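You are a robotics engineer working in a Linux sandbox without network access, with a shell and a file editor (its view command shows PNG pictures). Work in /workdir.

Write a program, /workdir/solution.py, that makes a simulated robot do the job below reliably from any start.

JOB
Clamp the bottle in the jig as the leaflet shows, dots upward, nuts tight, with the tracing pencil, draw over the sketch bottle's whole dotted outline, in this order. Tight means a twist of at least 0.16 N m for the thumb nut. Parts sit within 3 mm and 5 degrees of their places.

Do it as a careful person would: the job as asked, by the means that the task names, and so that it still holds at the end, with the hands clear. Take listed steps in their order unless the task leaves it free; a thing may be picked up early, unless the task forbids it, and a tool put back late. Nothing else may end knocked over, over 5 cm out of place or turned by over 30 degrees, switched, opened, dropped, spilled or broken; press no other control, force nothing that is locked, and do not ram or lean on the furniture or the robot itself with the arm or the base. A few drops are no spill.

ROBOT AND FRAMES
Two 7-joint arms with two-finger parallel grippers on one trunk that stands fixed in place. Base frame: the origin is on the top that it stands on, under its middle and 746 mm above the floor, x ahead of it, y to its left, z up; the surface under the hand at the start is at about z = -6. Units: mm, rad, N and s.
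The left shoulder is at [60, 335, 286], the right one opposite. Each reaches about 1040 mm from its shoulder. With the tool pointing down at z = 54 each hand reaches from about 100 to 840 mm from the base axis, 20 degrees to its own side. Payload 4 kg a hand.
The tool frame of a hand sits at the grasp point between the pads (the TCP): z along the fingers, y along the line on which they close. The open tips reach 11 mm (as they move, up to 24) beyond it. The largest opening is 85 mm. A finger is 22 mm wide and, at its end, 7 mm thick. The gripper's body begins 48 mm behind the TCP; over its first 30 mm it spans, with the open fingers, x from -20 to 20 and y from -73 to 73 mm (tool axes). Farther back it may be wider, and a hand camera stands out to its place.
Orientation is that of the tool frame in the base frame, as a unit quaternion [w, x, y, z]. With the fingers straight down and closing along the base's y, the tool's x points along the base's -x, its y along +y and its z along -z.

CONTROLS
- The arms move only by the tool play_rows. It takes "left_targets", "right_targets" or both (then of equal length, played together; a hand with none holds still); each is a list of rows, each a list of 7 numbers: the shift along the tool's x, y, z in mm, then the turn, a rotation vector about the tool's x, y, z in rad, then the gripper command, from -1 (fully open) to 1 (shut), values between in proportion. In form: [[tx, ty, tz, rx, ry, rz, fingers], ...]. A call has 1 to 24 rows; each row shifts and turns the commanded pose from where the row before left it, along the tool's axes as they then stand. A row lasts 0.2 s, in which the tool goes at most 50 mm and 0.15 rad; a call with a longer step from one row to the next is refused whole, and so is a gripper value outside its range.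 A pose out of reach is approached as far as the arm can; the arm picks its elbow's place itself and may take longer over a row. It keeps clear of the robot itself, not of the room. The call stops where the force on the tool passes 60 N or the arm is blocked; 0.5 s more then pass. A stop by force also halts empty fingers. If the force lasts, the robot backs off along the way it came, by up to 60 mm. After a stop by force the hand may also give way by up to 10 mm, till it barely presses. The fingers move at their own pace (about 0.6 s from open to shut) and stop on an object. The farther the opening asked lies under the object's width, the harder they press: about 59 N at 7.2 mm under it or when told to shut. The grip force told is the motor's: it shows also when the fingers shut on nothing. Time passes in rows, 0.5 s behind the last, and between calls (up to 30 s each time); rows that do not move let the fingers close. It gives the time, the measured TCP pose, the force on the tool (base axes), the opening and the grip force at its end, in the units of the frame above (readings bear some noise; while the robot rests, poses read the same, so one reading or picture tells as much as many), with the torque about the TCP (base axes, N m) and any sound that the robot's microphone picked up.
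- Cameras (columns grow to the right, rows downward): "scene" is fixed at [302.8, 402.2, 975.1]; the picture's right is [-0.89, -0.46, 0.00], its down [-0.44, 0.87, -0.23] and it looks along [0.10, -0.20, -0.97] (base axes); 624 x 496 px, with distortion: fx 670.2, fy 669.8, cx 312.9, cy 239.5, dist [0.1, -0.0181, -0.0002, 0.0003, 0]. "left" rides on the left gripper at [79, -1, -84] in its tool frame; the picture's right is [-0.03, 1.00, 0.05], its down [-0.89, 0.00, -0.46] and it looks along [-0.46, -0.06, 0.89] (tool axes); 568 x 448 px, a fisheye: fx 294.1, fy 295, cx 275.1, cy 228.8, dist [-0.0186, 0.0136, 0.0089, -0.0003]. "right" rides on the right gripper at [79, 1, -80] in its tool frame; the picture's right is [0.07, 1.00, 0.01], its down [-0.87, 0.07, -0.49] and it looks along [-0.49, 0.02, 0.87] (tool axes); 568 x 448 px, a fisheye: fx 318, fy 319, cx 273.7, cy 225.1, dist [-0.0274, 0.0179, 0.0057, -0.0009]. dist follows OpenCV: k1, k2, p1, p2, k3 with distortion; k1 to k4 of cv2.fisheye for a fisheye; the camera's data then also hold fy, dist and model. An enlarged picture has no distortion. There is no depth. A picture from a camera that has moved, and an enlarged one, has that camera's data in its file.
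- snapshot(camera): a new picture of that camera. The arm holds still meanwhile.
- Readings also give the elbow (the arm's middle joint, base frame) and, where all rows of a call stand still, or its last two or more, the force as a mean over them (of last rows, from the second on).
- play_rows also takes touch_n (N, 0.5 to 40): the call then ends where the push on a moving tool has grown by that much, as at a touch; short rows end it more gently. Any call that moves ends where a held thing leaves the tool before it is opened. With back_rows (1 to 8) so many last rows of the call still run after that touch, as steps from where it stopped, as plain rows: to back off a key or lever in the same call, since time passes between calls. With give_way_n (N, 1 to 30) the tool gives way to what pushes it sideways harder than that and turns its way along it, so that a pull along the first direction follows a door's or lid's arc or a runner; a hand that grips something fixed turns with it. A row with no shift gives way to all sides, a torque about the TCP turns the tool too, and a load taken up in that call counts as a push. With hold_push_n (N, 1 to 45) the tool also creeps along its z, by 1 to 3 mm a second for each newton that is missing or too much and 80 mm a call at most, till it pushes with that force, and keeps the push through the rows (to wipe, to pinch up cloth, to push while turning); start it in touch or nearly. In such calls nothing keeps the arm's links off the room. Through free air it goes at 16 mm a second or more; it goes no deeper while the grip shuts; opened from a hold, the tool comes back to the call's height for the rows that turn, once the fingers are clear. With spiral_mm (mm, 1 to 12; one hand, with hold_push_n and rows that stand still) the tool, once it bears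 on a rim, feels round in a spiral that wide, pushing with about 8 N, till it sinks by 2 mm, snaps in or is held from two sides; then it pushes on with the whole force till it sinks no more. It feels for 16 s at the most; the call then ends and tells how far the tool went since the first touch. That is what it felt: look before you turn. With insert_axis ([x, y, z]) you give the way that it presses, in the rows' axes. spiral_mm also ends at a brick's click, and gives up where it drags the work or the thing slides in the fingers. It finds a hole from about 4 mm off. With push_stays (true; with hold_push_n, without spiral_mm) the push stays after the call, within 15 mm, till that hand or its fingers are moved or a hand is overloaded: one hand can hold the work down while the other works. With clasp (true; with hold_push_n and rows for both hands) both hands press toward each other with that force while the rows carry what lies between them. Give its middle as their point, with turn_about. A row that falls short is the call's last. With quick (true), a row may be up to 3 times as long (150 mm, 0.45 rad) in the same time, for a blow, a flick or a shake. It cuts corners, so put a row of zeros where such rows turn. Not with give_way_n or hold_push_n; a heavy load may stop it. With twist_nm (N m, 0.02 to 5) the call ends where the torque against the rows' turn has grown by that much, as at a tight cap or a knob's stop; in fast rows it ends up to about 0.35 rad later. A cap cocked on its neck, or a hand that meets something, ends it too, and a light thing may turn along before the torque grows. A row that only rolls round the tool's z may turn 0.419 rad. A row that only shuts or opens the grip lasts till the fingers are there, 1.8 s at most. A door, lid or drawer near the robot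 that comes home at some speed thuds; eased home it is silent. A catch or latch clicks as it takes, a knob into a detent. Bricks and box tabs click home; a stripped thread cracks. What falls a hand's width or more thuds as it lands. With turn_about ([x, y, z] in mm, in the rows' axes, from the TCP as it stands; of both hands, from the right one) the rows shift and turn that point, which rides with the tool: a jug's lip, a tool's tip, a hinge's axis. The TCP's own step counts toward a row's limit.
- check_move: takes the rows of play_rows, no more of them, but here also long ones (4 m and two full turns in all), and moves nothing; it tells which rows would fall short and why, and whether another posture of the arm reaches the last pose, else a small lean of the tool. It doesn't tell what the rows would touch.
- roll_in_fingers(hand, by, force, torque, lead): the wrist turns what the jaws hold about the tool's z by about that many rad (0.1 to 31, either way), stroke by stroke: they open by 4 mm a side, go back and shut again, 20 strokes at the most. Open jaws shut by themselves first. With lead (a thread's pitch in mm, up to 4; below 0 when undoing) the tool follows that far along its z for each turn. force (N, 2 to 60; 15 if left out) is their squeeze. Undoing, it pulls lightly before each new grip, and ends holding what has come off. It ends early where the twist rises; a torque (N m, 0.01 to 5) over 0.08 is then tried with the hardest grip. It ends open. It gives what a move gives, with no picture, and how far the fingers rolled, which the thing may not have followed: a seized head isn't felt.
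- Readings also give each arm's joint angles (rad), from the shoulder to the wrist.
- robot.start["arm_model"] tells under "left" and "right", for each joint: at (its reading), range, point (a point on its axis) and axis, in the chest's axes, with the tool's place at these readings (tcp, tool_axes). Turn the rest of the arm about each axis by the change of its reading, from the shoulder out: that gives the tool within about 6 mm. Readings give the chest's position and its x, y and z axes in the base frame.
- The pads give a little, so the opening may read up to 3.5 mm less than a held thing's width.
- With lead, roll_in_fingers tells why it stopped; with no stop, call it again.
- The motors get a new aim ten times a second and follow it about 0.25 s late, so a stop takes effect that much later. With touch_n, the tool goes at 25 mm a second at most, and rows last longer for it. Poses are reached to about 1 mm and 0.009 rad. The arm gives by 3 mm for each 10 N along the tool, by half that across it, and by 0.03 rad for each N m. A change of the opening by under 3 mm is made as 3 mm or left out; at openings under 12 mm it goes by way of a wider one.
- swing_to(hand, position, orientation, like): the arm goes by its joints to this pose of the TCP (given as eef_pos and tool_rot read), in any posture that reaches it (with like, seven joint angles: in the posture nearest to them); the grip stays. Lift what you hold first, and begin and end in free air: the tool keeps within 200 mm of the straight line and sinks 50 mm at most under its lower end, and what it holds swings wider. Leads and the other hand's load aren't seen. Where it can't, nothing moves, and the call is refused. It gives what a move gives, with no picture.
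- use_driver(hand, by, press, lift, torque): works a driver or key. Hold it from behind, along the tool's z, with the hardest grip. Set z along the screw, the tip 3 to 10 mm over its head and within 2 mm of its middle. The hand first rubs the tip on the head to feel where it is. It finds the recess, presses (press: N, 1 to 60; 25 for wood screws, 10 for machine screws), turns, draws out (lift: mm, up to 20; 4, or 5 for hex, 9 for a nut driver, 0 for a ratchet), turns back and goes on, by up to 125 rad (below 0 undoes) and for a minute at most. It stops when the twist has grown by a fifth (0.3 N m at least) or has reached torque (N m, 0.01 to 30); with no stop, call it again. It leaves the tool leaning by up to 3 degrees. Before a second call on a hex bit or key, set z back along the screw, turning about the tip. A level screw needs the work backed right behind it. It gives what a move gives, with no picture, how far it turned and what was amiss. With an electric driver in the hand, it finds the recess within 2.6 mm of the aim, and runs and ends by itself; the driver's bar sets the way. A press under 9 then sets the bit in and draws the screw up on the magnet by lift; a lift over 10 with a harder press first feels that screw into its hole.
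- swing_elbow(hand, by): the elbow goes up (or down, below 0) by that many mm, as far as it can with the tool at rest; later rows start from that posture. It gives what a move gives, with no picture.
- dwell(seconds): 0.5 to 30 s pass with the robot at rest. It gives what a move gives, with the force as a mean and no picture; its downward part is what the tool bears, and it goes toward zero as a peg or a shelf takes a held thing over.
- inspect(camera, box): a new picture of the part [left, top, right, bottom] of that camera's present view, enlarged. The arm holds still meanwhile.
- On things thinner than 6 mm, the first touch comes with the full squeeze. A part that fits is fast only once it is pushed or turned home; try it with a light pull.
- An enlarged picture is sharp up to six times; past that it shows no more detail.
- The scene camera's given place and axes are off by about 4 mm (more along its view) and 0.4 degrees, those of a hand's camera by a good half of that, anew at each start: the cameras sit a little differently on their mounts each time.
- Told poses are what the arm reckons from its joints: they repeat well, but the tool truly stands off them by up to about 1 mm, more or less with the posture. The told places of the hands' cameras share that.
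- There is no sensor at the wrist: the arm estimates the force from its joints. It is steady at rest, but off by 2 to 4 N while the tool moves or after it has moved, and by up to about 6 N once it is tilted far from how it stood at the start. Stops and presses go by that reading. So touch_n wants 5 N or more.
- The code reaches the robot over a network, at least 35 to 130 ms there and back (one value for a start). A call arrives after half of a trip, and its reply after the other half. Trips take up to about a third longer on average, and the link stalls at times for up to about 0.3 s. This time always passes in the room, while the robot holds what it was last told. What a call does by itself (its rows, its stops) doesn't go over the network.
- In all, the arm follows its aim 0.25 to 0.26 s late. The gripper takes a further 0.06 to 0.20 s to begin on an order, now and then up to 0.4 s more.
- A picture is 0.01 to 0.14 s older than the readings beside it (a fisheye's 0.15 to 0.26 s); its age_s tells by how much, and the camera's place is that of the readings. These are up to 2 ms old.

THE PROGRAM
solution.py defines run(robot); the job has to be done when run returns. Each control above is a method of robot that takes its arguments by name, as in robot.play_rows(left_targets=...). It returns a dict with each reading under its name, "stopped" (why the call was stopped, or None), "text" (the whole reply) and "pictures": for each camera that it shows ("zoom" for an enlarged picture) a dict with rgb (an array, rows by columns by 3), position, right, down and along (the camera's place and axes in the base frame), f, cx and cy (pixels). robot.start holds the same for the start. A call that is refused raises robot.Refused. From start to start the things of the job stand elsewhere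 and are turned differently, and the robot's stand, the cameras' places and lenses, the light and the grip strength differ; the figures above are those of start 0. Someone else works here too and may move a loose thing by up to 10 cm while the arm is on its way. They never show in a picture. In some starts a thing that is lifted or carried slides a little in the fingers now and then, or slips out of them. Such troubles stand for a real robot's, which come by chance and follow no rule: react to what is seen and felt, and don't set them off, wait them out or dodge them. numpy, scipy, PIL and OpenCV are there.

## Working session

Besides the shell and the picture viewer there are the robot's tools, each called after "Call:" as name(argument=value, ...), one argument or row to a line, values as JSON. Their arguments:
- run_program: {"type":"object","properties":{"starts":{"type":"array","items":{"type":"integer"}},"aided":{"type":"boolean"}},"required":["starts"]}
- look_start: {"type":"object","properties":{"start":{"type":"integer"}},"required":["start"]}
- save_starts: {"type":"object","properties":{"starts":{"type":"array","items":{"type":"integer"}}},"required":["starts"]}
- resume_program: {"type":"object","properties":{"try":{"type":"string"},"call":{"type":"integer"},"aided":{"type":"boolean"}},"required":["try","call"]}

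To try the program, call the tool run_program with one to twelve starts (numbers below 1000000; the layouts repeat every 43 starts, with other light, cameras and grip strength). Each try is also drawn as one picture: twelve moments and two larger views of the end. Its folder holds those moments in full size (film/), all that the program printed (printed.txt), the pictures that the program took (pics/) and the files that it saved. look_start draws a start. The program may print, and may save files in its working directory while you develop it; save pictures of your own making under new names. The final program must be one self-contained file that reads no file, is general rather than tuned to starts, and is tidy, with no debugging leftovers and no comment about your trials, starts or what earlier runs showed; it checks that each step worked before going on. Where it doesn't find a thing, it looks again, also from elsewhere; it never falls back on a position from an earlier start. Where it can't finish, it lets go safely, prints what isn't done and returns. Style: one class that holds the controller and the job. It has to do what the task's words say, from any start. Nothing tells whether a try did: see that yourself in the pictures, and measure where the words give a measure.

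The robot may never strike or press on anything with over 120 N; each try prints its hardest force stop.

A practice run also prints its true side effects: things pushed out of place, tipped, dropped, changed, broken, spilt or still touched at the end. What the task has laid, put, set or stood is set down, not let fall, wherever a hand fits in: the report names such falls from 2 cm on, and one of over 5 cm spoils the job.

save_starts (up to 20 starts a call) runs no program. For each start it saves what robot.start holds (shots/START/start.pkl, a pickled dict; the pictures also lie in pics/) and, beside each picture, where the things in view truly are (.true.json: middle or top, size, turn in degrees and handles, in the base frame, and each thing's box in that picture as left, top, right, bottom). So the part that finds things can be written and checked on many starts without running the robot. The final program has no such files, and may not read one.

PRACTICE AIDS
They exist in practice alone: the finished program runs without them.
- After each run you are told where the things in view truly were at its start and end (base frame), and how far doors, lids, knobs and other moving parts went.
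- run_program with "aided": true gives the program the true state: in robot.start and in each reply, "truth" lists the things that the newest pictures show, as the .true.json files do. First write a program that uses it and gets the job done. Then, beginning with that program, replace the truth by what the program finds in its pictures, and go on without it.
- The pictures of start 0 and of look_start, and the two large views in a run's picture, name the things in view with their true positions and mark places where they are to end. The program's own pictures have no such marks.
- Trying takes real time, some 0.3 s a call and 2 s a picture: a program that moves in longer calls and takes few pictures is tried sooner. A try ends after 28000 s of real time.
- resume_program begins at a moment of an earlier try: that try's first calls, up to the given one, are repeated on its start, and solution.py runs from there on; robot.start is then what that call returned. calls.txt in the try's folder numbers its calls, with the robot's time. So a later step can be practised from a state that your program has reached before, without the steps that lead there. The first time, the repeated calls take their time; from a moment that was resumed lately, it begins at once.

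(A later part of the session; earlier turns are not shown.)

```bash
cd /workdir && cat src/g_plan.py src/h_look.py
```

```text
    # ------------------------------------------------------------ planning and travel

    def kit_spheres(self, without=()):
        """Points on all things that stand on the table, as spheres."""
        points = [carried(pose, SHAPES[name]["skin"]) for name, pose in self.poses.items() if name not in without]
        radii = [8.0 if name == LEAFLET else 0.5 for name in self.poses if name not in without]
        return np.vstack([self.trunk, *[np.column_stack([p, np.full(len(p), r)]) for p, r in zip(points, radii)]])

    def other_arm(self, hand):
        return arm_spheres(self.arms[other(hand)], self.tool(other(hand)), self.reading[other(hand) + "_elbow"])

    def wall_room(self, stand):
        """How far, in mm, wrist and elbow keep from the walls behind and beside the leaflet, and from the shelf."""
        if LEAFLET not in self.poses:
            return np.inf
        wrist, elbow, shoulder = carried(inverse(self.poses[LEAFLET]), [stand[key] for key in ("wrist", "elbow", "shoulder")])
        side = max(620, shoulder[0] + 40)
        return min(80 - wrist[1], max(170, shoulder[1]) - elbow[1], side - wrist[0], side + 40 - elbow[0],
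                   *[max(90 - y, 570 - z, x) for x, y, z in (wrist, elbow)])

    def margin(self, hand, tool, opening, spheres):
        """How comfortable a tool pose is: below 0 it can't be taken, and 30 is as good as any."""
        arm = self.arms[hand]
        stand = posture(arm, tool)
        margin = min(30, stand["spare"] - 4, 80 * (arm["limits"][6] - 0.08 - abs(stand["roll"])), self.wall_room(stand),
                     2 * (carried(tool, HAND_CORNERS)[:, 2].min() - self.table - 8))
        return margin if margin < 0 else min(margin, 4 * clearance(arm, tool, opening, spheres) - 2)

    def approach_margin(self, hand, tool, opening, spheres, rise):
        """The least margin on the way straight down to a tool pose from rise mm above it."""
        margin = np.inf
        for height in (0, rise / 3, rise):
            margin = min(margin, self.margin(hand, shift(z=height) @ tool, opening, spheres))
            if margin < 0:
                break
        return margin

    def route(self, hand, goal, alone=False, tries=120):
        """Poses, one row apart, on a roomy way to a goal, or None; alone leaves the other arm out of account."""
        arm, start, kit = self.arms[hand], self.aims[hand], self.kit_spheres()
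        neighbour = self.other_arm(hand)[:1 if alone else None]
        name, in_hand = self.held.get(hand, (None, None))
        hang = carried(in_hand, SHAPES[name]["skin"])[:, 2].max() if name else 25

        def rooms(tool):
            load = solid_clearance(SHAPES[name]["solids"], tool @ in_hand, np.vstack([kit, neighbour])) if name else 80
            stand = posture(arm, tool)
            return np.array([clearance(arm, tool, self.opening(hand), kit), load, 25 + self.wall_room(stand),
                             spheres_gap(arm_spheres(arm, tool, stand["elbow"]), neighbour) - 8,
                             10 * stand["spare"], 500 * (arm["limits"][6] - abs(stand["roll"]))])

        ends = [(start, rooms(start) - 2), (goal, rooms(goal) - 2)]
        least, best, best_lack = np.minimum(ends[0][1], 0.4), None, np.inf
        if (ends[1][1] + 2 < least).any():
            return None
        for way in itertools.islice(ways(arm, start, goal, self.joints(hand)[6], self.table + 155 + hang), tries):
            lack = 0
            for tool in way[::-3] + way[-2::-3] + way[-3::-3]:
                wanted = np.minimum(*[room + 0.15 * gap(end, tool)[0] for end, room in ends]).clip(None, 22)
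                room = rooms(tool)
                lack = max(lack, *(wanted - room)) if (room >= least).all() else np.inf
                if lack >= best_lack:
                    break
            else:
                best, best_lack = way, lack
            if best_lack < 1:
                break
        return best

    def travel(self, hand, goal):
        """Takes the hand through free air to a goal above the table; the other arm makes way."""
        distance, angle = gap(self.aims[hand], goal)
        if distance < 15 and angle < 0.15:
            way = straight(self.aims[hand], goal, 30)
        else:
            way = self.route(hand, goal, alone=True)
            if way:
                self.make_way(other(hand), swept(self.arms[hand], [self.aims[hand], *way[::2], goal, shift(z=-90) @ goal]))
            way = way and self.route(hand, goal)
        if not way:
            raise Trouble(f"there is no clear way for the {hand} hand")
        self.drive(hand, way)

    def drive(self, hand, way):
        for first in range(0, len(way), 12):
            stopped = self.follow(hand, way[first:first + 12])
            self.straighten(hand)
            self.check_hold(hand)
            if stopped:
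                raise Trouble(f"the {hand} hand was stopped on its way")

    def straighten(self, hand, beyond=60.0):
        """Brings an elbow that has swung aside back up, as the plans expect it."""
        drop = posture(self.arms[hand], self.tool(hand))["elbow"] - self.reading[hand + "_elbow"]
        if norm(drop) > beyond:
            self.reading = self.robot.swing_elbow(hand=hand, by=float(max(drop[2], 10)))

    def waiting_places(self, hand):
        """Poses in which the hand can wait, each with a cost for how much of the work it crowds or hides."""
        arm, leaflet, kit = self.arms[hand], self.poses[LEAFLET], self.kit_spheres()
        area = carried(leaflet, [(x, y, 20) for x in np.linspace(-420, 440, 16) for y in np.linspace(-420, -10, 8)])
        eye = self.lens("scene")["pose"][:3, 3]
        rays = unit(area - eye)
        for azimuth, (radius, height) in itertools.product(np.linspace(-2.6, 2.6, 27), (TUCKED, (320, 250), (450, 250), (600, 380))):
            x, y = arm["shoulder"][:2] + radius * np.array([np.cos(azimuth), np.sin(azimuth)])
            place = pointing_down(x, y, self.table + height, azimuth)
            if self.wall_room(posture(arm, place)) > 0 and clearance(arm, place, 85, kit) > 30:
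                spheres = swept(arm, [place])
                hides = (norm(np.cross(rays[:, None], spheres[:, :3] - eye)) < spheres[:, 3]).any(1).mean()
                yield hides + 2 * np.mean(norm(area[:, :2] - [x, y]) < 240) - min(abs(y), 550) / 1500 + (height + radius) / 2000, place

    def make_way(self, hand, needed, room=55.0):
        """Takes the hand to a waiting place, unless it is well clear of the spheres that the other arm needs."""
        arm, now = self.arms[hand], self.tool(hand)
        if spheres_gap(arm_spheres(arm, now, self.reading[hand + "_elbow"]), needed) >= room:
            return
        options = [(cost + 0.1 * max(0, room + 15 - spheres_gap(swept(arm, [place]), needed)) + gap(now, place)[0] / 8000, place)
                   for cost, place in self.waiting_places(hand)]
        for _, place in sorted(options, key=lambda option: option[0]):
            if gap(now, place)[0] < 20:
                return
            way = self.route(hand, place, tries=12)
            if way:
                self.drive(hand, way)
                return

    def seats(self, name):
        """The poses that a part may take in the jig, and how far above them its way in begins."""
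        crosswise = (np.pi / 2, -np.pi / 2)
        if name in NUTS:
            side = HOLE_OFFSET * NUT_SIDES[name]
            poses, rise = [flat_pose(STUD_X, side, THREAD_TOP, a) for a in np.arange(12) * np.pi / 6], 30
        else:
            poses, rise = {
                BELLY_CHOCK: ([flat_pose(PEG_X, 0, PLATE_TOP, a) for a in crosswise], 45),
                NECK_CHOCK: ([flat_pose(STUD_X, 0, PLATE_TOP, a) for a in crosswise], 95),
                BAR: ([flat_pose(STUD_X, 0, BAR_IN_JIG, a) for a in crosswise], 55),
                BOTTLE: ([shift(-1, 0, BOTTLE_IN_JIG)], 75),
                PENCIL: ([flat_pose(33, 0, BOTTLE_IN_JIG + 20, a) for a in np.arange(12) * np.pi / 6], 50),
            }[name]
        return [self.poses[JIG] @ pose for pose in poses], rise

    def work_margin(self, hand, name, tool, rise, spheres):
        """The least margin of the tool while it sets a thing in the jig or draws with it."""
        opening, further = SHAPES[name]["width"] + 10, []
        if name == PENCIL:
            further = [nudged(tool, self.poses[JIG], [x, y, 0, 0, 0, 0]) for x in (-28, 28) for y in (-18, 18)]
        margin = self.approach_margin(hand, tool, opening, spheres, rise)
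        return margin if margin < 0 else min([margin, *[self.margin(hand, pose, opening, spheres) for pose in further]])

    def plan(self, name, pose, places, rise, hands=HANDS):
        """The best way to bring a thing from a pose to one of the places: its merit, hand, grip, gape and place."""
        shape = SHAPES[name]
        around = self.kit_spheres(without=[name, HOLDERS.get(name)])
        beside = self.kit_spheres(without=[name, JIG, *self.fitted])
        best = dict(merit=-np.inf)
        for (cost, grip), hand in itertools.product(shape["grips"], hands):
            cost += 3 * (hand != self.busy)
            if 30 - cost <= best["merit"]:
                continue
            taking, gape = max((self.approach_margin(hand, pose @ grip, shape["width"] + gape, around, 45) * share, gape)
                               for gape, share in ((20, 1.0), (9, 0.6)))
            for place in places:
                if taking < 0 or taking - cost <= best["merit"]:
                    break
                margin = min(taking, self.work_margin(hand, name, place @ grip, rise, beside))
                if margin >= 0 and margin - cost > best["merit"]:
                    best = dict(merit=margin - cost, hand=hand, grip=grip, gape=gape, place=place)
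        return best

    def holds(self, hand, spots):
        """Poses in which a hand can press on one of the spots, each with its merit and the spheres that the arm needs."""
        arm, kit = self.arms[hand], self.kit_spheres()
        for spot in spots:
            frame = self.poses[JIG] @ shift(*spot)
            around = kit[(kit[:, 2] + kit[:, 3] > frame[2, 3] + 2) & (norm(kit[:, :3] - frame[:3, 3]) > 10)]
            for cost, pose in pressing_poses():
                tool, margin = frame @ pose, 30 if spot[1] * pose[1, 2] < 14 else -1
                for stop in (tool, shift(z=12) @ tool, drawn_back(tool)):
                    margin = margin if margin < 0 else min(margin, self.margin(hand, stop, 0, around))
                if margin >= 0:
                    merit = min(margin, clearance(arm, tool, 0, self.trunk)) - cost - 30
                    yield merit, tool, swept(arm, [tool, drawn_back(tool)])

    def plan_with_hold(self, hand, ways_to_work, spots):
        """The best way for a hand to work while the other one presses on one of the spots, and that hand's poses for it.

        The ways come best first, each as a merit, poses in the jig's frame, and spheres for the arm and for what it holds.
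        """
        best, holds = dict(merit=-np.inf), None
        for working, poses, needed, load in ways_to_work:
            if working <= best["merit"] + 2:
                break
            holds = list(self.holds(other(hand), spots)) if holds is None else holds
            padded = needed + np.outer((needed[:, 2] - self.table - 150).clip(0, 300) / 20, [0, 0, 0, 1])
            rooms = [(merit, spheres_gap(spheres, padded), tool) for merit, tool, spheres in holds if working + merit > best["merit"] - 10]
            merits = sorted(((min(merit, 2 * room - 30), tool) for merit, room, tool in rooms
                             if room > 0 and solid_clearance(hand_solids(0), tool, load) > 2), key=lambda option: -option[0])
            if merits and working + merits[0][0] > best["merit"]:
                best = dict(merit=working + merits[0][0], hand=hand, poses=poses,
                            holds=[inverse(self.poses[JIG]) @ tool for _, tool in merits[:40]])
        return best

    def strokes(self, hand, name):
        """Ways for a hand to turn a nut; the poses lie along one stroke."""
        arm, jig, around = self.arms[hand], self.poses[JIG], self.kit_spheres(without=[JIG, *self.fitted])
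        on_nut = shift(STUD_X, HOLE_OFFSET * NUT_SIDES[name], NUT_IN_JIG) @ SHAPES[name]["grips"][0][1]
        middle = -arm["roll_sense"] * posture(arm, jig @ on_nut)["roll"]
        poses = [on_nut @ turn((middle + 0.3 * step) * Z) for step in range(-8, 9)]
        margins = [self.approach_margin(hand, jig @ pose, 36, around, 22) for pose in poses]
        options = [(min(margins[first:first + steps + 1]) - cost - 1.2 * abs(first + steps / 2 - 8), poses[first:first + steps + 1])
                   for steps, cost in ((8, 0), (4, 9), (2, 22)) for first in range(17 - steps)
                   if min(margins[first:first + steps + 1]) >= 0]
        elbow, aside = posture(arm, jig @ on_nut)["elbow"], unit(np.cross(Z, (jig @ on_nut)[:3, 3] - arm["shoulder"]))
        for merit, stroke in sorted(options, key=lambda option: -option[0]):
            swings = (20 + 6 * len(stroke)) * np.linspace(-1, 1, len(stroke))
            needed = [arm_spheres(arm, jig @ pose, elbow + swing * aside) for pose, swing in zip(stroke, swings)]
            yield merit, stroke, np.vstack(needed[::2]), []

    def slants(self, hand, grip):
        """Ways for a hand to draw with the pencil in a grip; the poses bound the drawing, and the last lies above it."""
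        arm, jig, around = self.arms[hand], self.poses[JIG], self.kit_spheres(without=[JIG, PENCIL, *self.fitted])
        options = []
        for along, across, spin in itertools.product((0, -0.25, 0.25, -0.5, 0.5), (0, -0.2, 0.2), np.arange(12) * np.pi / 6):
            pencil = turn(np.array([across, along, 0])) @ turn(spin * Z)
            poses = [shift(*point) @ pencil @ grip for point in DRAWING_BOUNDS]
            margin = min(self.margin(hand, jig @ pose, SHAPES[PENCIL]["width"], around) for pose in poses)
            if margin >= 0:
                glance = np.arccos(unit((pencil @ grip @ self.mounts[hand])[:3, 3])[2])
                options.append((margin - 30 * along ** 2 - 25 * abs(across) - 40 * max(0, glance - 0.55), poses, pencil[:3, 2]))
        for merit, poses, axis in sorted(options, key=lambda option: -option[0]):
            load = [(*carried(jig, point + height * axis), radius) for point in DRAWING_BOUNDS
                    for height, radius in ((0, 1), (8, 2), (16, 4), (26, 4), (38, 9), (50, 9))]
            yield merit, poses, swept(arm, [jig @ pose for pose in poses]), np.array(load)

    def plan_screwing(self, name):
        """The best way to tighten a nut. A hold on the bottle comes first, as it also keeps that from creeping round."""
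        best = dict(merit=-np.inf)
        for spots, hand in itertools.product((BOTTLE_SPOTS[:1], PLATE_SPOTS), sorted(HANDS, key=lambda hand: hand != self.busy)):
            if best["merit"] < (-15 if spots is PLATE_SPOTS else 15):
                best = max(best, self.plan_with_hold(hand, self.strokes(hand, name), spots), key=lambda plan: plan["merit"])
        return best

    def plan_drawing(self, hand, grip):
        return self.plan_with_hold(hand, self.slants(hand, grip), BOTTLE_SPOTS)

    # ------------------------------------------------------------ close looks

    def bodies(self, without):
        """The solids and poses of the things that may screen another one."""
        poses = dict(self.poses, **{name: self.tool(hand) @ pose for hand, (name, pose) in self.held.items()})
        return [(SHAPES[name]["solids"], pose) for name, pose in poses.items() if name not in (without, REST)]

    def move_record(self, name, pose):
        """Notes a thing's new pose, and that of what rides on it or stands under it."""
        change = pose @ inverse(self.poses.get(name, pose))
        for part in self.fitted if name == JIG else [] if name in self.fitted or name not in HOLDERS else [HOLDERS[name]]:
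            self.poses[part] = change @ self.poses[part]
        self.poses[name] = pose

    def sight(self, hand, name, details=(), tilt=0.0):
        """Fits a thing close to where it is thought to be; tells whether it is there."""
        shape, pose, others = SHAPES[name], self.poses[name], self.bodies(name)
        view = self.enlarge(hand, carried(pose, shape["skin"]), 14)
        if view is None:
            return False
        depth, spin = (0, 0) if name in (*NUTS, PENCIL, PENCIL_BLOCK) else (2, 4 / shape["radius"])
        pose = search_pose(shape, pose, [view], level(pose), [11, 11, 0, 0, 0, spin], others)
        pose = search_pose(shape, pose, [view], level(pose), [2, 2, 1.5 * depth, 0, 0, spin / 6], others)
        pose, support = refine_pose(shape, pose, [view], level(pose), [3, 3, depth, tilt, tilt, spin], others)
        self.note("sight", name, round(support, 2), (inverse(self.poses[name]) @ pose)[:3, 3], np.degrees(rotation_vector(inverse(self.poses[name]) @ pose)))
        if support < 0.55:
            return False
        closer = self.enlarge(hand, carried(pose, details)) if len(details) else None
        if closer:
            before = pose
            pose, support = refine_pose(shape, pose, [closer], pose @ shift(*np.mean(details, 0)),
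                                  [0.5, 0.5, 0, 0, 0, 0.002], others, reaches=(1.0, 0.8))
            self.note("  closer", round(support, 2), (inverse(before) @ pose)[:3, 3])
        self.move_record(name, pose)
        return True

    def watch(self, hand, name, details=()):
        """Looks at a thing till it is seen at rest; tells whether it is still about where it was thought to be."""
        first, last = self.poses[name], None
        for _ in range(6):
            self.rest(0.7)
            if not self.sight(hand, name, details if last is not None else ()):
                self.search(name)
                return False
            if last is not None and gap(last, self.poses[name])[0] < 1.0:
                break
            last = self.poses[name]
        return gap(first, self.poses[name])[0] < 14

    def nut_height(self, hand, name):
        """Measures the jig, and gives how far above the clamp bar a nut sits on its stud."""
        for _ in range(2):
            if self.watch(hand, JIG):
                break
        shape, others = SHAPES[name], self.bodies(name)
        pose = self.poses[JIG] @ shift(STUD_X, HOLE_OFFSET * NUT_SIDES[name], NUT_IN_JIG + 4)
        view = self.enlarge(hand, carried(pose, shape["skin"]), 14)
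        if view:
            pose = search_pose(shape, pose, [view], pose, [0, 0, 9, 0, 0, 0], others)
            pose, support = refine_pose(shape, pose, [view], pose, [0.05, 0.05, 3, 0, 0, 0], others)
            self.note("nut", support, (inverse(self.poses[JIG]) @ pose)[:3, 3])
            if support > 0.4:
                self.poses[name] = pose
                return (pose - self.poses[JIG])[2, 3] - NUT_IN_JIG
        raise Trouble(f"the {name} isn't seen on its stud")

    def check_hold(self, hand):
        if hand in self.held and self.opening(hand) < SHAPES[self.held[hand][0]]["width"] * 0.35:
            name, in_hand = self.held.pop(hand)
            self.lost[name] = self.tool(hand) @ in_hand
            raise Trouble(f"the {name} slipped out of the fingers")

    def fit_in_hand(self, hand):
        """Finds how the held thing sits in the fingers."""
        self.check_hold(hand)
        name, expected = self.held[hand]
        shape = SHAPES[name]
        view = self.enlarge(hand, carried(self.tool(hand) @ expected, shape["skin"]), 10)
        tool, fits = view["tool"], []
        small = name in (*NUTS, PENCIL)
        for spans in ([1.5, 0, 0 if small else 1.5, 0, 0.02, 0], [10, 0, 10, 0, 0.2, 0]):
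            pose = search_pose(shape, tool @ expected, [view], tool, spans)
            fits.append(refine_pose(shape, pose, [view], tool, [2, 1, 0.05 if small else 2, 0.01, 0.03, 0.01]))
        pose, support = fits[fits[1][1] > fits[0][1] + 0.08]
        self.note("in hand", name, [round(f[1], 2) for f in fits], (inverse(tool) @ pose)[:3, 3] - expected[:3, 3], np.degrees(rotation_vector(inverse(tool) @ pose @ inverse(expected))))
        if support < 0.5:
            raise Trouble(f"the {name} doesn't sit in the fingers as it should")
        self.held[hand] = name, inverse(tool) @ pose
```

```bash
cd /workdir && cat src/i_job.py; cat dev/exp_head.py dev/x_job.py dev/kin.py dev/offplan.py
```

```text
    # ------------------------------------------------------------ taking and setting down

    def settle(self, hand, goal, within=0.3):
        """Moves to a goal close by. The joints stick in very small moves, so it backs off before each correction."""
        for _ in range(5):
            self.move(hand, goal, 12)
            self.rest()
            if norm((goal - self.tool(hand))[:3, 3] * [1, 1, 0.4]) < within:
                return
            self.move(hand, shift(1.2, 1.2, 2) @ goal)
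        self.move(hand, goal)

    def wriggle(self, hand, width, force=8.0):
        """Presses the held thing down in a small spiral till it slips on."""
        self.play(hand, [[0.0] * 6 + [self.grips[hand]]] * 2, hold_push_n=force, spiral_mm=width,
                  insert_axis=[float(v) for v in -self.tool(hand)[2, :3]])
        self.aims[hand] = self.tool(hand)

    def feel(self, hand, goal, force=10.0):
        """Moves slowly toward a goal till something is touched; gives how far above the goal the tool ends."""
        self.move(hand, goal, 4, touch_n=force)
        return self.tool(hand)[2, 3] - goal[2, 3]

    def rise(self, hand, height, step=15.0):
        self.move(hand, within_reach(self.arms[hand], shift(z=height) @ self.aims[hand], 4), step)

    def take(self, name, plan):
        """Picks a thing up as planned; tells whether it is in the hand."""
        hand, grip, width = plan["hand"], plan["grip"], SHAPES[name]["width"]
        self.busy = hand
        self.set_fingers(hand, width + plan["gape"])
        self.travel(hand, within_reach(self.arms[hand], shift(z=85) @ self.poses[name] @ grip))
        if not self.watch(hand, name):
            return False
        goal = self.poses[name] @ grip
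        if self.feel(hand, shift(z=45) @ goal) > 3 or self.feel(hand, goal) > 3:
            self.rise(hand, 60)
            raise Trouble(f"something is in the way of the {name}")
        self.settle(hand, goal, 0.35 if name in NUTS else 0.8)
        self.set_fingers(hand, 0)
        self.rest()
        if abs(self.opening(hand) - width) > 3:
            self.set_fingers(hand, width + plan["gape"])
            self.rise(hand, 60)
            return False
        self.held[hand] = name, inverse(self.tool(hand)) @ self.poses.pop(name)
        self.taken = inverse(self.poses[JIG]) @ plan["place"]
        self.rise(hand, 45, 8)
        self.check_hold(hand)
        return True

    def fetch(self, name, planner):
        """Picks a thing up as the planner says, unless it is in a hand; gives the hand, and the place in the jig's frame."""
        for _ in range(8):
            for hand in [hand for hand in self.held if self.held[hand][0] == name]:
                return hand, self.taken
            plan = planner()
            self.note("plan", name, plan["merit"], plan.get("hand"), plan.get("gape"))
            if "hand" in plan:
                self.take(name, plan)
            elif name == PENCIL or not self.relay(name):
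                self.shift_jig(planner)
        raise Trouble(f"the {name} couldn't be picked up")

    def free_spots(self, name):
        """Spots among the things, where the table is sure to be, with room for one of them; the handiest first."""
        around = self.kit_spheres(without=[name])
        around = around[around[:, 2] < 200]
        spread = hull(np.vstack([pose[:2, 3] for pose in self.poses.values()] + [arm["shoulder"][:2] for arm in self.arms.values()]))
        spots = np.array(list(itertools.product(np.arange(-300, 800, 30), np.arange(-600, 600, 30))))
        spots = spots[(spots @ spread[:, :2].T + spread[:, 2]).max(1) < 0]
        room = (cdist(spots, around[:, :2]) - around[:, 3]).min(1) - SHAPES[name]["radius"]
        order = np.argsort(norm(spots - HANDY) - 3 * room.clip(None, 70))
        return spots[order][room[order] > 20]

    def relay(self, name):
        """Sets a thing down where it can be taken on to the jig; tells whether there is such a place."""
        pose = self.poses[name]
        for spot, spin in itertools.product(self.free_spots(name)[:60:4], np.arange(4) * np.pi / 2):
            place = flat_pose(*spot, pose[2, 3], yaw_of(pose) + spin)
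            plan = self.plan(name, pose, [place], 45)
            if "hand" in plan and "hand" in self.plan(name, place, *self.seats(name)):
                self.note("relay", name, spot)
                if self.take(name, plan):
                    self.set_down(plan["hand"], place)
                return True
        return False

    def set_down(self, hand, place):
        goal = place @ inverse(self.held[hand][1])
        self.travel(hand, shift(z=45) @ goal)
        self.feel(hand, shift(z=-4) @ goal, 8)
        self.let_go(hand)

    def shift_jig(self, planner):
        raise Trouble("no room")

    def let_go(self, hand, clear=60.0):
        name, in_hand = self.held.pop(hand)
        self.poses[name] = self.tool(hand) @ in_hand
        self.set_fingers(hand, self.opening(hand) + 10)
        self.rise(hand, clear, 10)

    def holding_at(self, hand, seat):
        """The tool pose that brings the held thing to a pose in the jig's frame."""
        return self.poses[JIG] @ seat @ inverse(self.held[hand][1])

    def bring_over(self, hand, seat, height, details=()):
        """Measures the jig and the held thing, and brings that to the height above the table, over its seat."""
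        over = at_height(seat, height)
        for _ in range(3):
            tool = shift(z=70) @ self.holding_at(hand, over)
            spheres = np.vstack([self.kit_spheres(), self.other_arm(hand)])
            lookouts = [within_reach(self.arms[hand], shift(z=max(0, 60 - height)) @ tool @ shift(y=y)) for y in (-35, 35)]
            self.travel(hand, max(lookouts, key=lambda pose: self.margin(hand, pose, self.opening(hand), spheres)))
            if self.watch(hand, JIG, details):
                break
        else:
            raise Trouble("the jig base isn't at rest")
        self.fit_in_hand(hand)
        above = self.holding_at(hand, over)
        self.move(hand, within_reach(self.arms[hand], at_height(above, self.aims[hand][2, 3] - 10)), 20)
        self.feel(hand, shift(z=8) @ above)
        self.fit_in_hand(hand)
        self.settle(hand, self.holding_at(hand, over))

    # ------------------------------------------------------------ building the jig

    def mount(self, name):
        """Sets a chock, the bottle, the clamp bar or a nut in its place."""
        if name in self.fitted:
            return
        hand, seat = self.fetch(name, lambda: self.plan(name, self.poses[name], *self.seats(name)))
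        entry = {BELLY_CHOCK: PEG_TOP, BOTTLE: BOTTLE_IN_JIG + 22}.get(name, STUD_TOP)
        sides = [NUT_SIDES[name]] if name in NUTS else [] if name == BOTTLE else [-1, 1]
        for _ in range(3):
            self.bring_over(hand, seat, entry + 4, [(seat[0, 3], side * HOLE_OFFSET, z) for side in sides for z in (entry - 16, entry)])
            if self.lower(hand, self.holding_at(hand, seat)):
                break
            self.move(hand, self.holding_at(hand, at_height(seat, entry + 15)), 4, touch_n=25)
        else:
            raise Trouble(f"the {name} doesn't go into its place")
        if name == BOTTLE:
            self.rise(hand, 1.5)
            self.move(hand, nudged(self.aims[hand], self.poses[JIG], [3.7, 0, 0, 0, 0, 0]), 1, pressing=True, touch_n=15)
        self.let_go(hand, 85)
        self.rest()
        self.poses[name] = self.poses[JIG] @ seat
        self.fitted.append(name)
        self.sight(hand, name, tilt=0.03)

    def lower(self, hand, goal):
        """Lowers the held thing onto its seat, easing it over edges that catch; tells whether it got there."""
        left = self.feel(hand, shift(z=-3) @ goal, 8) - 3
        if left > 3.5:
            self.wriggle(hand, 1.5)
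            left = (self.tool(hand) - goal)[2, 3]
        self.note("left", left, self.force(hand))
        self.check_hold(hand)
        return left <= 3.5

    @contextmanager
    def holding_down(self, hand, holds):
        """Presses on the work meanwhile: the base is so light that it turns with a nut, and the bottle follows the pencil."""
        self.set_fingers(hand, 0)
        for hold in holds:
            goal = self.poses[JIG] @ hold
            start, way = self.aims[hand], self.route(hand, drawn_back(goal), tries=40)
            if not way:
                continue
            self.drive(hand, way)
            try:
                self.move(hand, shift(z=12) @ goal, 10, touch_n=10)
                if self.feel(hand, shift(z=-6) @ goal, 8) < 10:
                    self.move(hand, shift(z=-5) @ self.tool(hand), 3, pressing=True)
                    self.note("hold", self.force(hand), (self.tool(hand) - goal)[:3, 3])
                    yield
                    return
            finally:
                self.move(hand, shift(z=12) @ goal, 4)
                self.drive(hand, [*straight(self.aims[hand], way[-1], 15), *way[-2::-1], start])
        raise Trouble("the jig can't be held down")

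    def twist(self, hand):
        """The last joint's angle, and the torque about the upright that the arm reads there."""
        return self.joints(hand)[6], self.reading[hand + "_torque"][2]

    def reach_nut(self, hand, name, stroke):
        goal = self.poses[JIG] @ stroke[0]
        self.set_fingers(hand, 36)
        if any(self.feel(hand, shift(z=height) @ goal) > 3 for height in (22, 0)):
            raise Trouble(f"something is in the way of the {name}")
        self.settle(hand, goal)

    def grip_nut(self, hand, name, first, opening):
        self.set_fingers(hand, 36)
        self.move(hand, first)
        self.straighten(hand, 130)
        self.set_fingers(hand, opening)
        if abs(self.opening(hand) - SHAPES[name]["width"]) > 2.5:
            raise Trouble(f"the {name} isn't between the fingers")

    def run_down(self, hand, name, stroke, angle):
        """Turns a loose nut by up to an angle."""
        first, last = self.poses[JIG] @ stroke[0], shift(z=-0.8) @ self.poses[JIG] @ stroke[-1]
        for _ in range(int(angle / gap(first, last)[1])):
            self.grip_nut(hand, name, first, 19)
            if self.move(hand, last, pressing=True, twist_nm=0.7):
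                self.note("early stop")
                break
        self.set_fingers(hand, 36)

    def tighten(self, hand, name, stroke):
        """Turns a nut in small steps till it resists well over TIGHT; gives that twist.

        The arm's torque reading depends on the wrist's angle, so a stroke with open fingers gives its zero.
        """
        first = self.poses[JIG] @ stroke[0]
        steps = straight(first, self.poses[JIG] @ stroke[-1], 30, 0.101)
        idle, twists = [], []
        for pose in steps:
            self.move(hand, pose)
            idle.append(self.twist(hand))
        self.note("idle", np.array(idle).T)
        while len(twists) < 200:
            self.grip_nut(hand, name, first, 0)
            for pose in steps:
                self.move(hand, pose, pressing=True)
                angle, torque = self.twist(hand)
                twists.append(torque - np.interp(angle, *np.transpose(sorted(idle))))
                for count, share in ((4, 1.8), (12, 1.25)):
                    if len(twists) >= count and np.mean(twists[-count:]) > share * TIGHT:
                        self.note("twists", np.array(twists))
                        return np.mean(twists[-count:])
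        self.note("twists", np.array(twists))
        raise Trouble(f"the {name} doesn't come tight")

    def screw(self, name):
        """Runs a nut down its stud and tightens it."""
        plan = self.plan_screwing(name)
        if "hand" not in plan:
            raise Trouble(f"there is no room to turn the {name}")
        hand, stroke = plan["hand"], plan["poses"]
        self.busy = hand
        self.note("screw", hand, plan["merit"], len(stroke), plan["holds"][0][:3, 3])
        self.set_fingers(hand, 44)
        self.travel(hand, within_reach(self.arms[hand], shift(z=75) @ self.poses[JIG] @ stroke[0]))
        self.make_way(other(hand), swept(self.arms[hand], [self.poses[JIG] @ pose for pose in stroke]), 70)
        loose = self.nut_height(hand, name)
        self.reach_nut(hand, name, stroke)
        self.move(hand, self.poses[JIG] @ stroke[len(stroke) // 2])
        self.straighten(hand, 30)
        with self.holding_down(other(hand), plan["holds"]):
            try:
                self.run_down(hand, name, stroke, 2 * np.pi * (min(loose, THREAD_TOP - NUT_IN_JIG) - 0.7) / LEAD)
                twist = self.tighten(hand, name, stroke[2:7] if len(stroke) > 5 else stroke)
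            finally:
                self.set_fingers(hand, 36)
                self.move(hand, self.poses[JIG] @ stroke[len(stroke) // 2])
        self.rise(hand, 75)
        self.note("tight", twist, self.nut_height(hand, name))


import sys, pickle
sys.path.insert(0, '/workdir/dev')
from spy import Spy
np.set_printoptions(precision=2, suppress=True, linewidth=200)
import lay
def layout_of(start):
    tr=start['truth']
    def key(t):return (t['name'],round(t['centre'][0]),round(t['centre'][1]))
    def score(i):
        T=lay.truth(i);return sum(any(t['name']==u['name'] and abs(np.subtract(t['centre'][:2],u['centre'][:2])).max()<3 for u in T) for t in tr)
    return max(range(43),key=score)
def true_pose(t):
    x,y,z=t['centre'];a=np.radians(t['yaw']);n=t['name'];f=t['foot_top_z'][0]
    if n=='sketch bottle':return flat_pose(x,y,z,a-np.pi/2)
    if n in('belly chock','neck chock','clamp bar'):return flat_pose(x,y,f,a+np.pi/2)
    return flat_pose(x,y,f,a)
def set_truth(j,T):
    nuts=list(NUTS)
    for t in T:
        n=t['name'];P=true_pose(t)
        if n=='thumb nut':
            if nuts:j.poses[nuts.pop(0)]=P
        elif n=='sketching leaflet':j.poses[LEAFLET]=P@shift(0,-t['size'][1]/2)
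        elif n in SHAPES and n!=REST:j.poses[n]=P
    if BOTTLE in j.poses:j.poses[REST]=j.poses[BOTTLE]
    if PENCIL in j.poses:j.poses.setdefault(PENCIL_BLOCK,j.poses[PENCIL]@shift(z=-12))
    j.table=j.poses[JIG][2,3]
def resumed(cls,robot,run):
    st=pickle.load(open(f'/workdir/runs/{run}','rb'));j=cls.__new__(cls);now=robot.start
    robot.start=st.pop('start');x=st.pop('x');vars(j).update(st);j.robot=robot;j.rest()
    j.aims={h:j.tool(h) for h in HANDS};return j,x
def save_state(j,name,x=None):
    j.rest();j.robot.note('saved',name);pickle.dump({k:v for k,v in vars(j).items() if k not in('robot',)}|{'start':j.robot.start,'x':x},open(name,'wb'))
class Noted(SketchingJob):
    def note(s,*a):s.robot.note(*a)
class Aided(Noted):
    def search(s,name):
        s.rest(2);s.robot.snapshot(camera='scene');T=list(s.robot.truth);s.robot.snapshot(camera=s.busy);T+=s.robot.truth
        c=[true_pose(t) for t in T if t['name'] in name];s.note('search',name,len(c))
        s.move_record(name,min(c,key=lambda P:norm(P[:3,3]-s.poses[name][:3,3])))
class Aided(SketchingJob):
    def note(s,*a):s.robot.note(*a)
    def search(s,name):
        s.rest(2);s.robot.snapshot(camera='scene');T=list(s.robot.truth);s.robot.snapshot(camera=s.busy);T+=s.robot.truth
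        c=[true_pose(t) for t in T if t['name'] in name];s.note('search',name,len(c))
        s.move_record(name,min(c,key=lambda P:norm(P[:3,3]-s.poses[name][:3,3])))
def run(robot):
    robot=Spy(robot);j=Aided(robot);N=robot.note
    set_truth(j,lay.truth(layout_of(robot.start)))
    for h in HANDS:j.calibrate(h)
    for n in(BELLY_CHOCK,NECK_CHOCK,BOTTLE,BAR,*NUTS):j.mount(n)
    save_state(j,'nuts.pkl')
    for n in NUTS:j.screw(n)
    save_state(j,'tight.pkl')
from offplan import *
import traceback
class Kin:
    """kinematic stand-in"""
    class Refused(Exception):pass
    def __init__(s,i):s.start=pickle.load(open(f'/workdir/shots/{i}/start.pkl','rb'));s.r={k:v for k,v in s.start.items() if k!='pictures'};s.r['stopped']=None;s.t=0;s.worst=(99,None)
    def play_rows(s,left_targets=None,right_targets=None,**kw):
        h='left' if left_targets else 'right';rows=left_targets or right_targets;j=s.j;T=j.aims[h];s.t+=.5+.2*len(rows)
        for r in rows:
            assert norm(np.array(r[:3]))<50.01 and norm(np.array(r[3:6]))<.1501
            T=T@shift(*r[:3])@turn(r[3:6]);p=posture(j.arms[h],T)
            if p['spare']<0 or abs(p['roll'])>j.arms[h]['limits'][6]:j.log.append('REACH(%s %.0f %.1f)'%(j.step,p['spare'],p['roll']))
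            c=clearance(j.arms[h],T,j.opening(h),np.vstack([j.trunk,j.other_arm(h)]))
            if c<s.worst[0]:s.worst=(round(c),j.step[:12],'trunk' if clearance(j.arms[h],T,j.opening(h),j.trunk)==c else 'arm','>'.join(f.name for f in traceback.extract_stack()[-7:-3]))
        s.r=dict(s.r);s.r[h+'_eef_pos']=T[:3,3];s.r[h+'_tool_rot']=np.roll(Rotation.from_matrix(T[:3,:3]).as_quat(),1);s.r[h+'_elbow']=p['elbow'];s.r[h+'_joint angles']=[0]*6+[p['roll']]
        o=(1-r[6])*42.5;near=[j.held[h][0]] if h in j.held else [n for n,P in j.poses.items() if 'grips' in SHAPES[n] and min(norm((P@g)[:3,3]-T[:3,3]) for _,g in SHAPES[n]['grips'])<8]
        s.r[h+'_opening']=max([o]+[SHAPES[n]['width'] for n in near]);return s.r
    def dwell(s,seconds):s.t+=seconds;return s.r
    def check_move(s,**k):return {'text':'ok'}
    def swing_elbow(s,hand,by):
        s.r=dict(s.r);s.r[hand+'_elbow']=posture(s.j.arms[hand],s.j.tool(hand))['elbow'];return s.r
class Blind(SketchingJob):
    def note(s,*a):
        if a[0] in('relay','shift'):s.log.append(' '.join(map(str,a)))
        if a[0]=='screw':s.info.append('%s%.0f/%d/%s'%(a[1][0],a[2],a[3],'B' if a[4][2]>80 else 'P'))
        if a[0]=='draw':s.info.append('%s%.0f'%(a[1][0],a[2]))
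    def sight(s,*a,**k):return True
    def fit_in_hand(s,h):pass
    def nut_height(s,h,n):return 0
    def tighten(s,h,n,a):s.move(h,s.poses[JIG]@a[-1])
    def trace_outline(s,h,*a):
        for p in DRAWING_BOUNDS[:4]:s.move(h,s.tip_to(h,np.subtract(p,[0,0,60.5])))
    def align_bottle(s):
        s.poses[BOTTLE]=s.poses[JIG]@shift(z=60.5);s.look_down_on(carried(s.poses[BOTTLE],(25,0,26)));s.turn_bottle(1,.09)
    def holding_down(s,h,H):s.last=h,s.poses[JIG]@H[0];return super().holding_down(h,H)
    def travel(s,h,g):s.last=h,g;super().travel(h,g)
def one(a):
    i,seed=a;t=time.time();R=Kin(i);j=R.j=Blind(R);j.reading=R.r;j.log=[];j.info=[];set_truth(j,lay.truth(i));rng=np.random.default_rng(seed*100+i)
    if LEAFLET not in j.poses:j.poses[LEAFLET]=LEAF17
    if seed:
        for n in rng.permutation([JIG,JIG,BELLY_CHOCK,NECK_CHOCK,BAR,*NUTS,BOTTLE,PENCIL])[:3]:
            grp={BOTTLE:[BOTTLE,REST],PENCIL:[PENCIL,PENCIL_BLOCK]}.get(n,[n])
            if any(g not in j.poses for g in grp):continue
            for _ in range(30):
                D=shift(*unit(rng.normal(size=2))*rng.uniform(30,100));S=j.kit_spheres(grp);S=S[S[:,2]<150]
                P=np.vstack([carried(D@j.poses[g],SHAPES[g]['skin']) for g in grp])
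                if (cKDTree(P[:,:2]).query(S[:,:2])[0]-S[:,3]).min()>15 and norm(j.poses[JIG][:2,3]-(D@j.poses[n])[:2,3])>110*(n!=JIG):
                    for g in grp:j.poses[g]=D@j.poses[g]
                    break
    try:
        j.step='home'
        for n in(BELLY_CHOCK,NECK_CHOCK,BOTTLE,BAR,*NUTS):
            j.step=n
            if n in j.poses:j.mount(n)
            else:j.poses[n]=j.seats(n)[0][0];j.fitted.append(n)
        for n in NUTS:j.step='screw '+n;j.screw(n)
        j.step='draw'
        if hasattr(j,'draw') and PENCIL in j.poses:j.draw();j.put_pencil_back()
    except Trouble as e:
        j.log.append(f'FAIL {j.step}: {e} @'+'>'.join(f.name for f in traceback.extract_tb(e.__traceback__)[1:]))
        pickle.dump({k:v for k,v in vars(j).items() if k!='robot'},open(f'/tmp/fail{i}_{seed}.pkl','wb'))
    log=list(dict.fromkeys(j.log))
    return f'{i}/{seed} sim {R.t:.0f} cpu {time.time()-t:.0f} {" ".join(j.info)} worst {R.worst if R.worst[0]<-8 else R.worst[0]} '+' '.join(log[:2]+log[2:][-1:]),bool(log) or R.worst[0]<3
LEAF17=flat_pose(-330,0,-6,np.pi/2)
if __name__=='__main__':
    from multiprocessing import Pool
    seed=int(sys.argv[1]);ids=list(map(int,sys.argv[2:]))
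    with Pool(2) as p:
        for s,bad in p.imap(one,[(i,seed) for i in ids or range(43)]):
            if 1:print(s,flush=True)
import sys,pickle,time;sys.path.insert(0,'/workdir/dev')
from vz import *
G=lib();globals().update(G)
np.set_printoptions(precision=2,suppress=True,linewidth=200)
import lay
exec(open('/workdir/dev/exp_head.py').read().split('import lay')[1])
class Fake:
    def __init__(s,i):s.start=pickle.load(open(f'/workdir/shots/{i}/start.pkl','rb'))
def job(i):
    j=SketchingJob(Fake(i));j.reading=dict(j.reading);set_truth(j,lay.truth(i));return j
def put(j,h,T):
    j.aims[h]=T;p=posture(j.arms[h],T);j.reading[h+'_eef_pos']=T[:3,3];j.reading[h+'_tool_rot']=np.roll(Rotation.from_matrix(T[:3,:3]).as_quat(),1)
    j.reading[h+'_elbow']=p['elbow'];j.reading[h+'_joint angles']=[0]*6+[p['roll']]
if __name__=='__main__':
  for i in map(int,sys.argv[1:]) if sys.argv[1:] else range(43):
    t=time.time();j=job(i);out=[]
    for h in HANDS:
        H=j.choose_home(h);out.append('stay' if H is j.aims[h] else '%4.1f'%yaw_of(H));put(j,h,H)
    for n in(BELLY_CHOCK,NECK_CHOCK,BOTTLE,BAR,*NUTS,PENCIL):
        if n not in j.poses:out.append('   ???  ');continue
        p=j.plan(n,j.poses[n],*j.seats(n))
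        if 'hand' not in p:out.append('  NONE  ');j.poses[n]=j.seats(n)[0][0]
        else:
            out.append('%s%3.0f/%.1f'%(p['hand'][0].upper() if p['gape']>10 else p['hand'][0],p['merit'],np.arccos(min(1,-p['grip'][2,2]))));j.poses[n]=p['place'];j.busy=p['hand']
        j.fitted.append(n)
    print('%2d'%i,*out,'%.0fs'%(time.time()-t))
```

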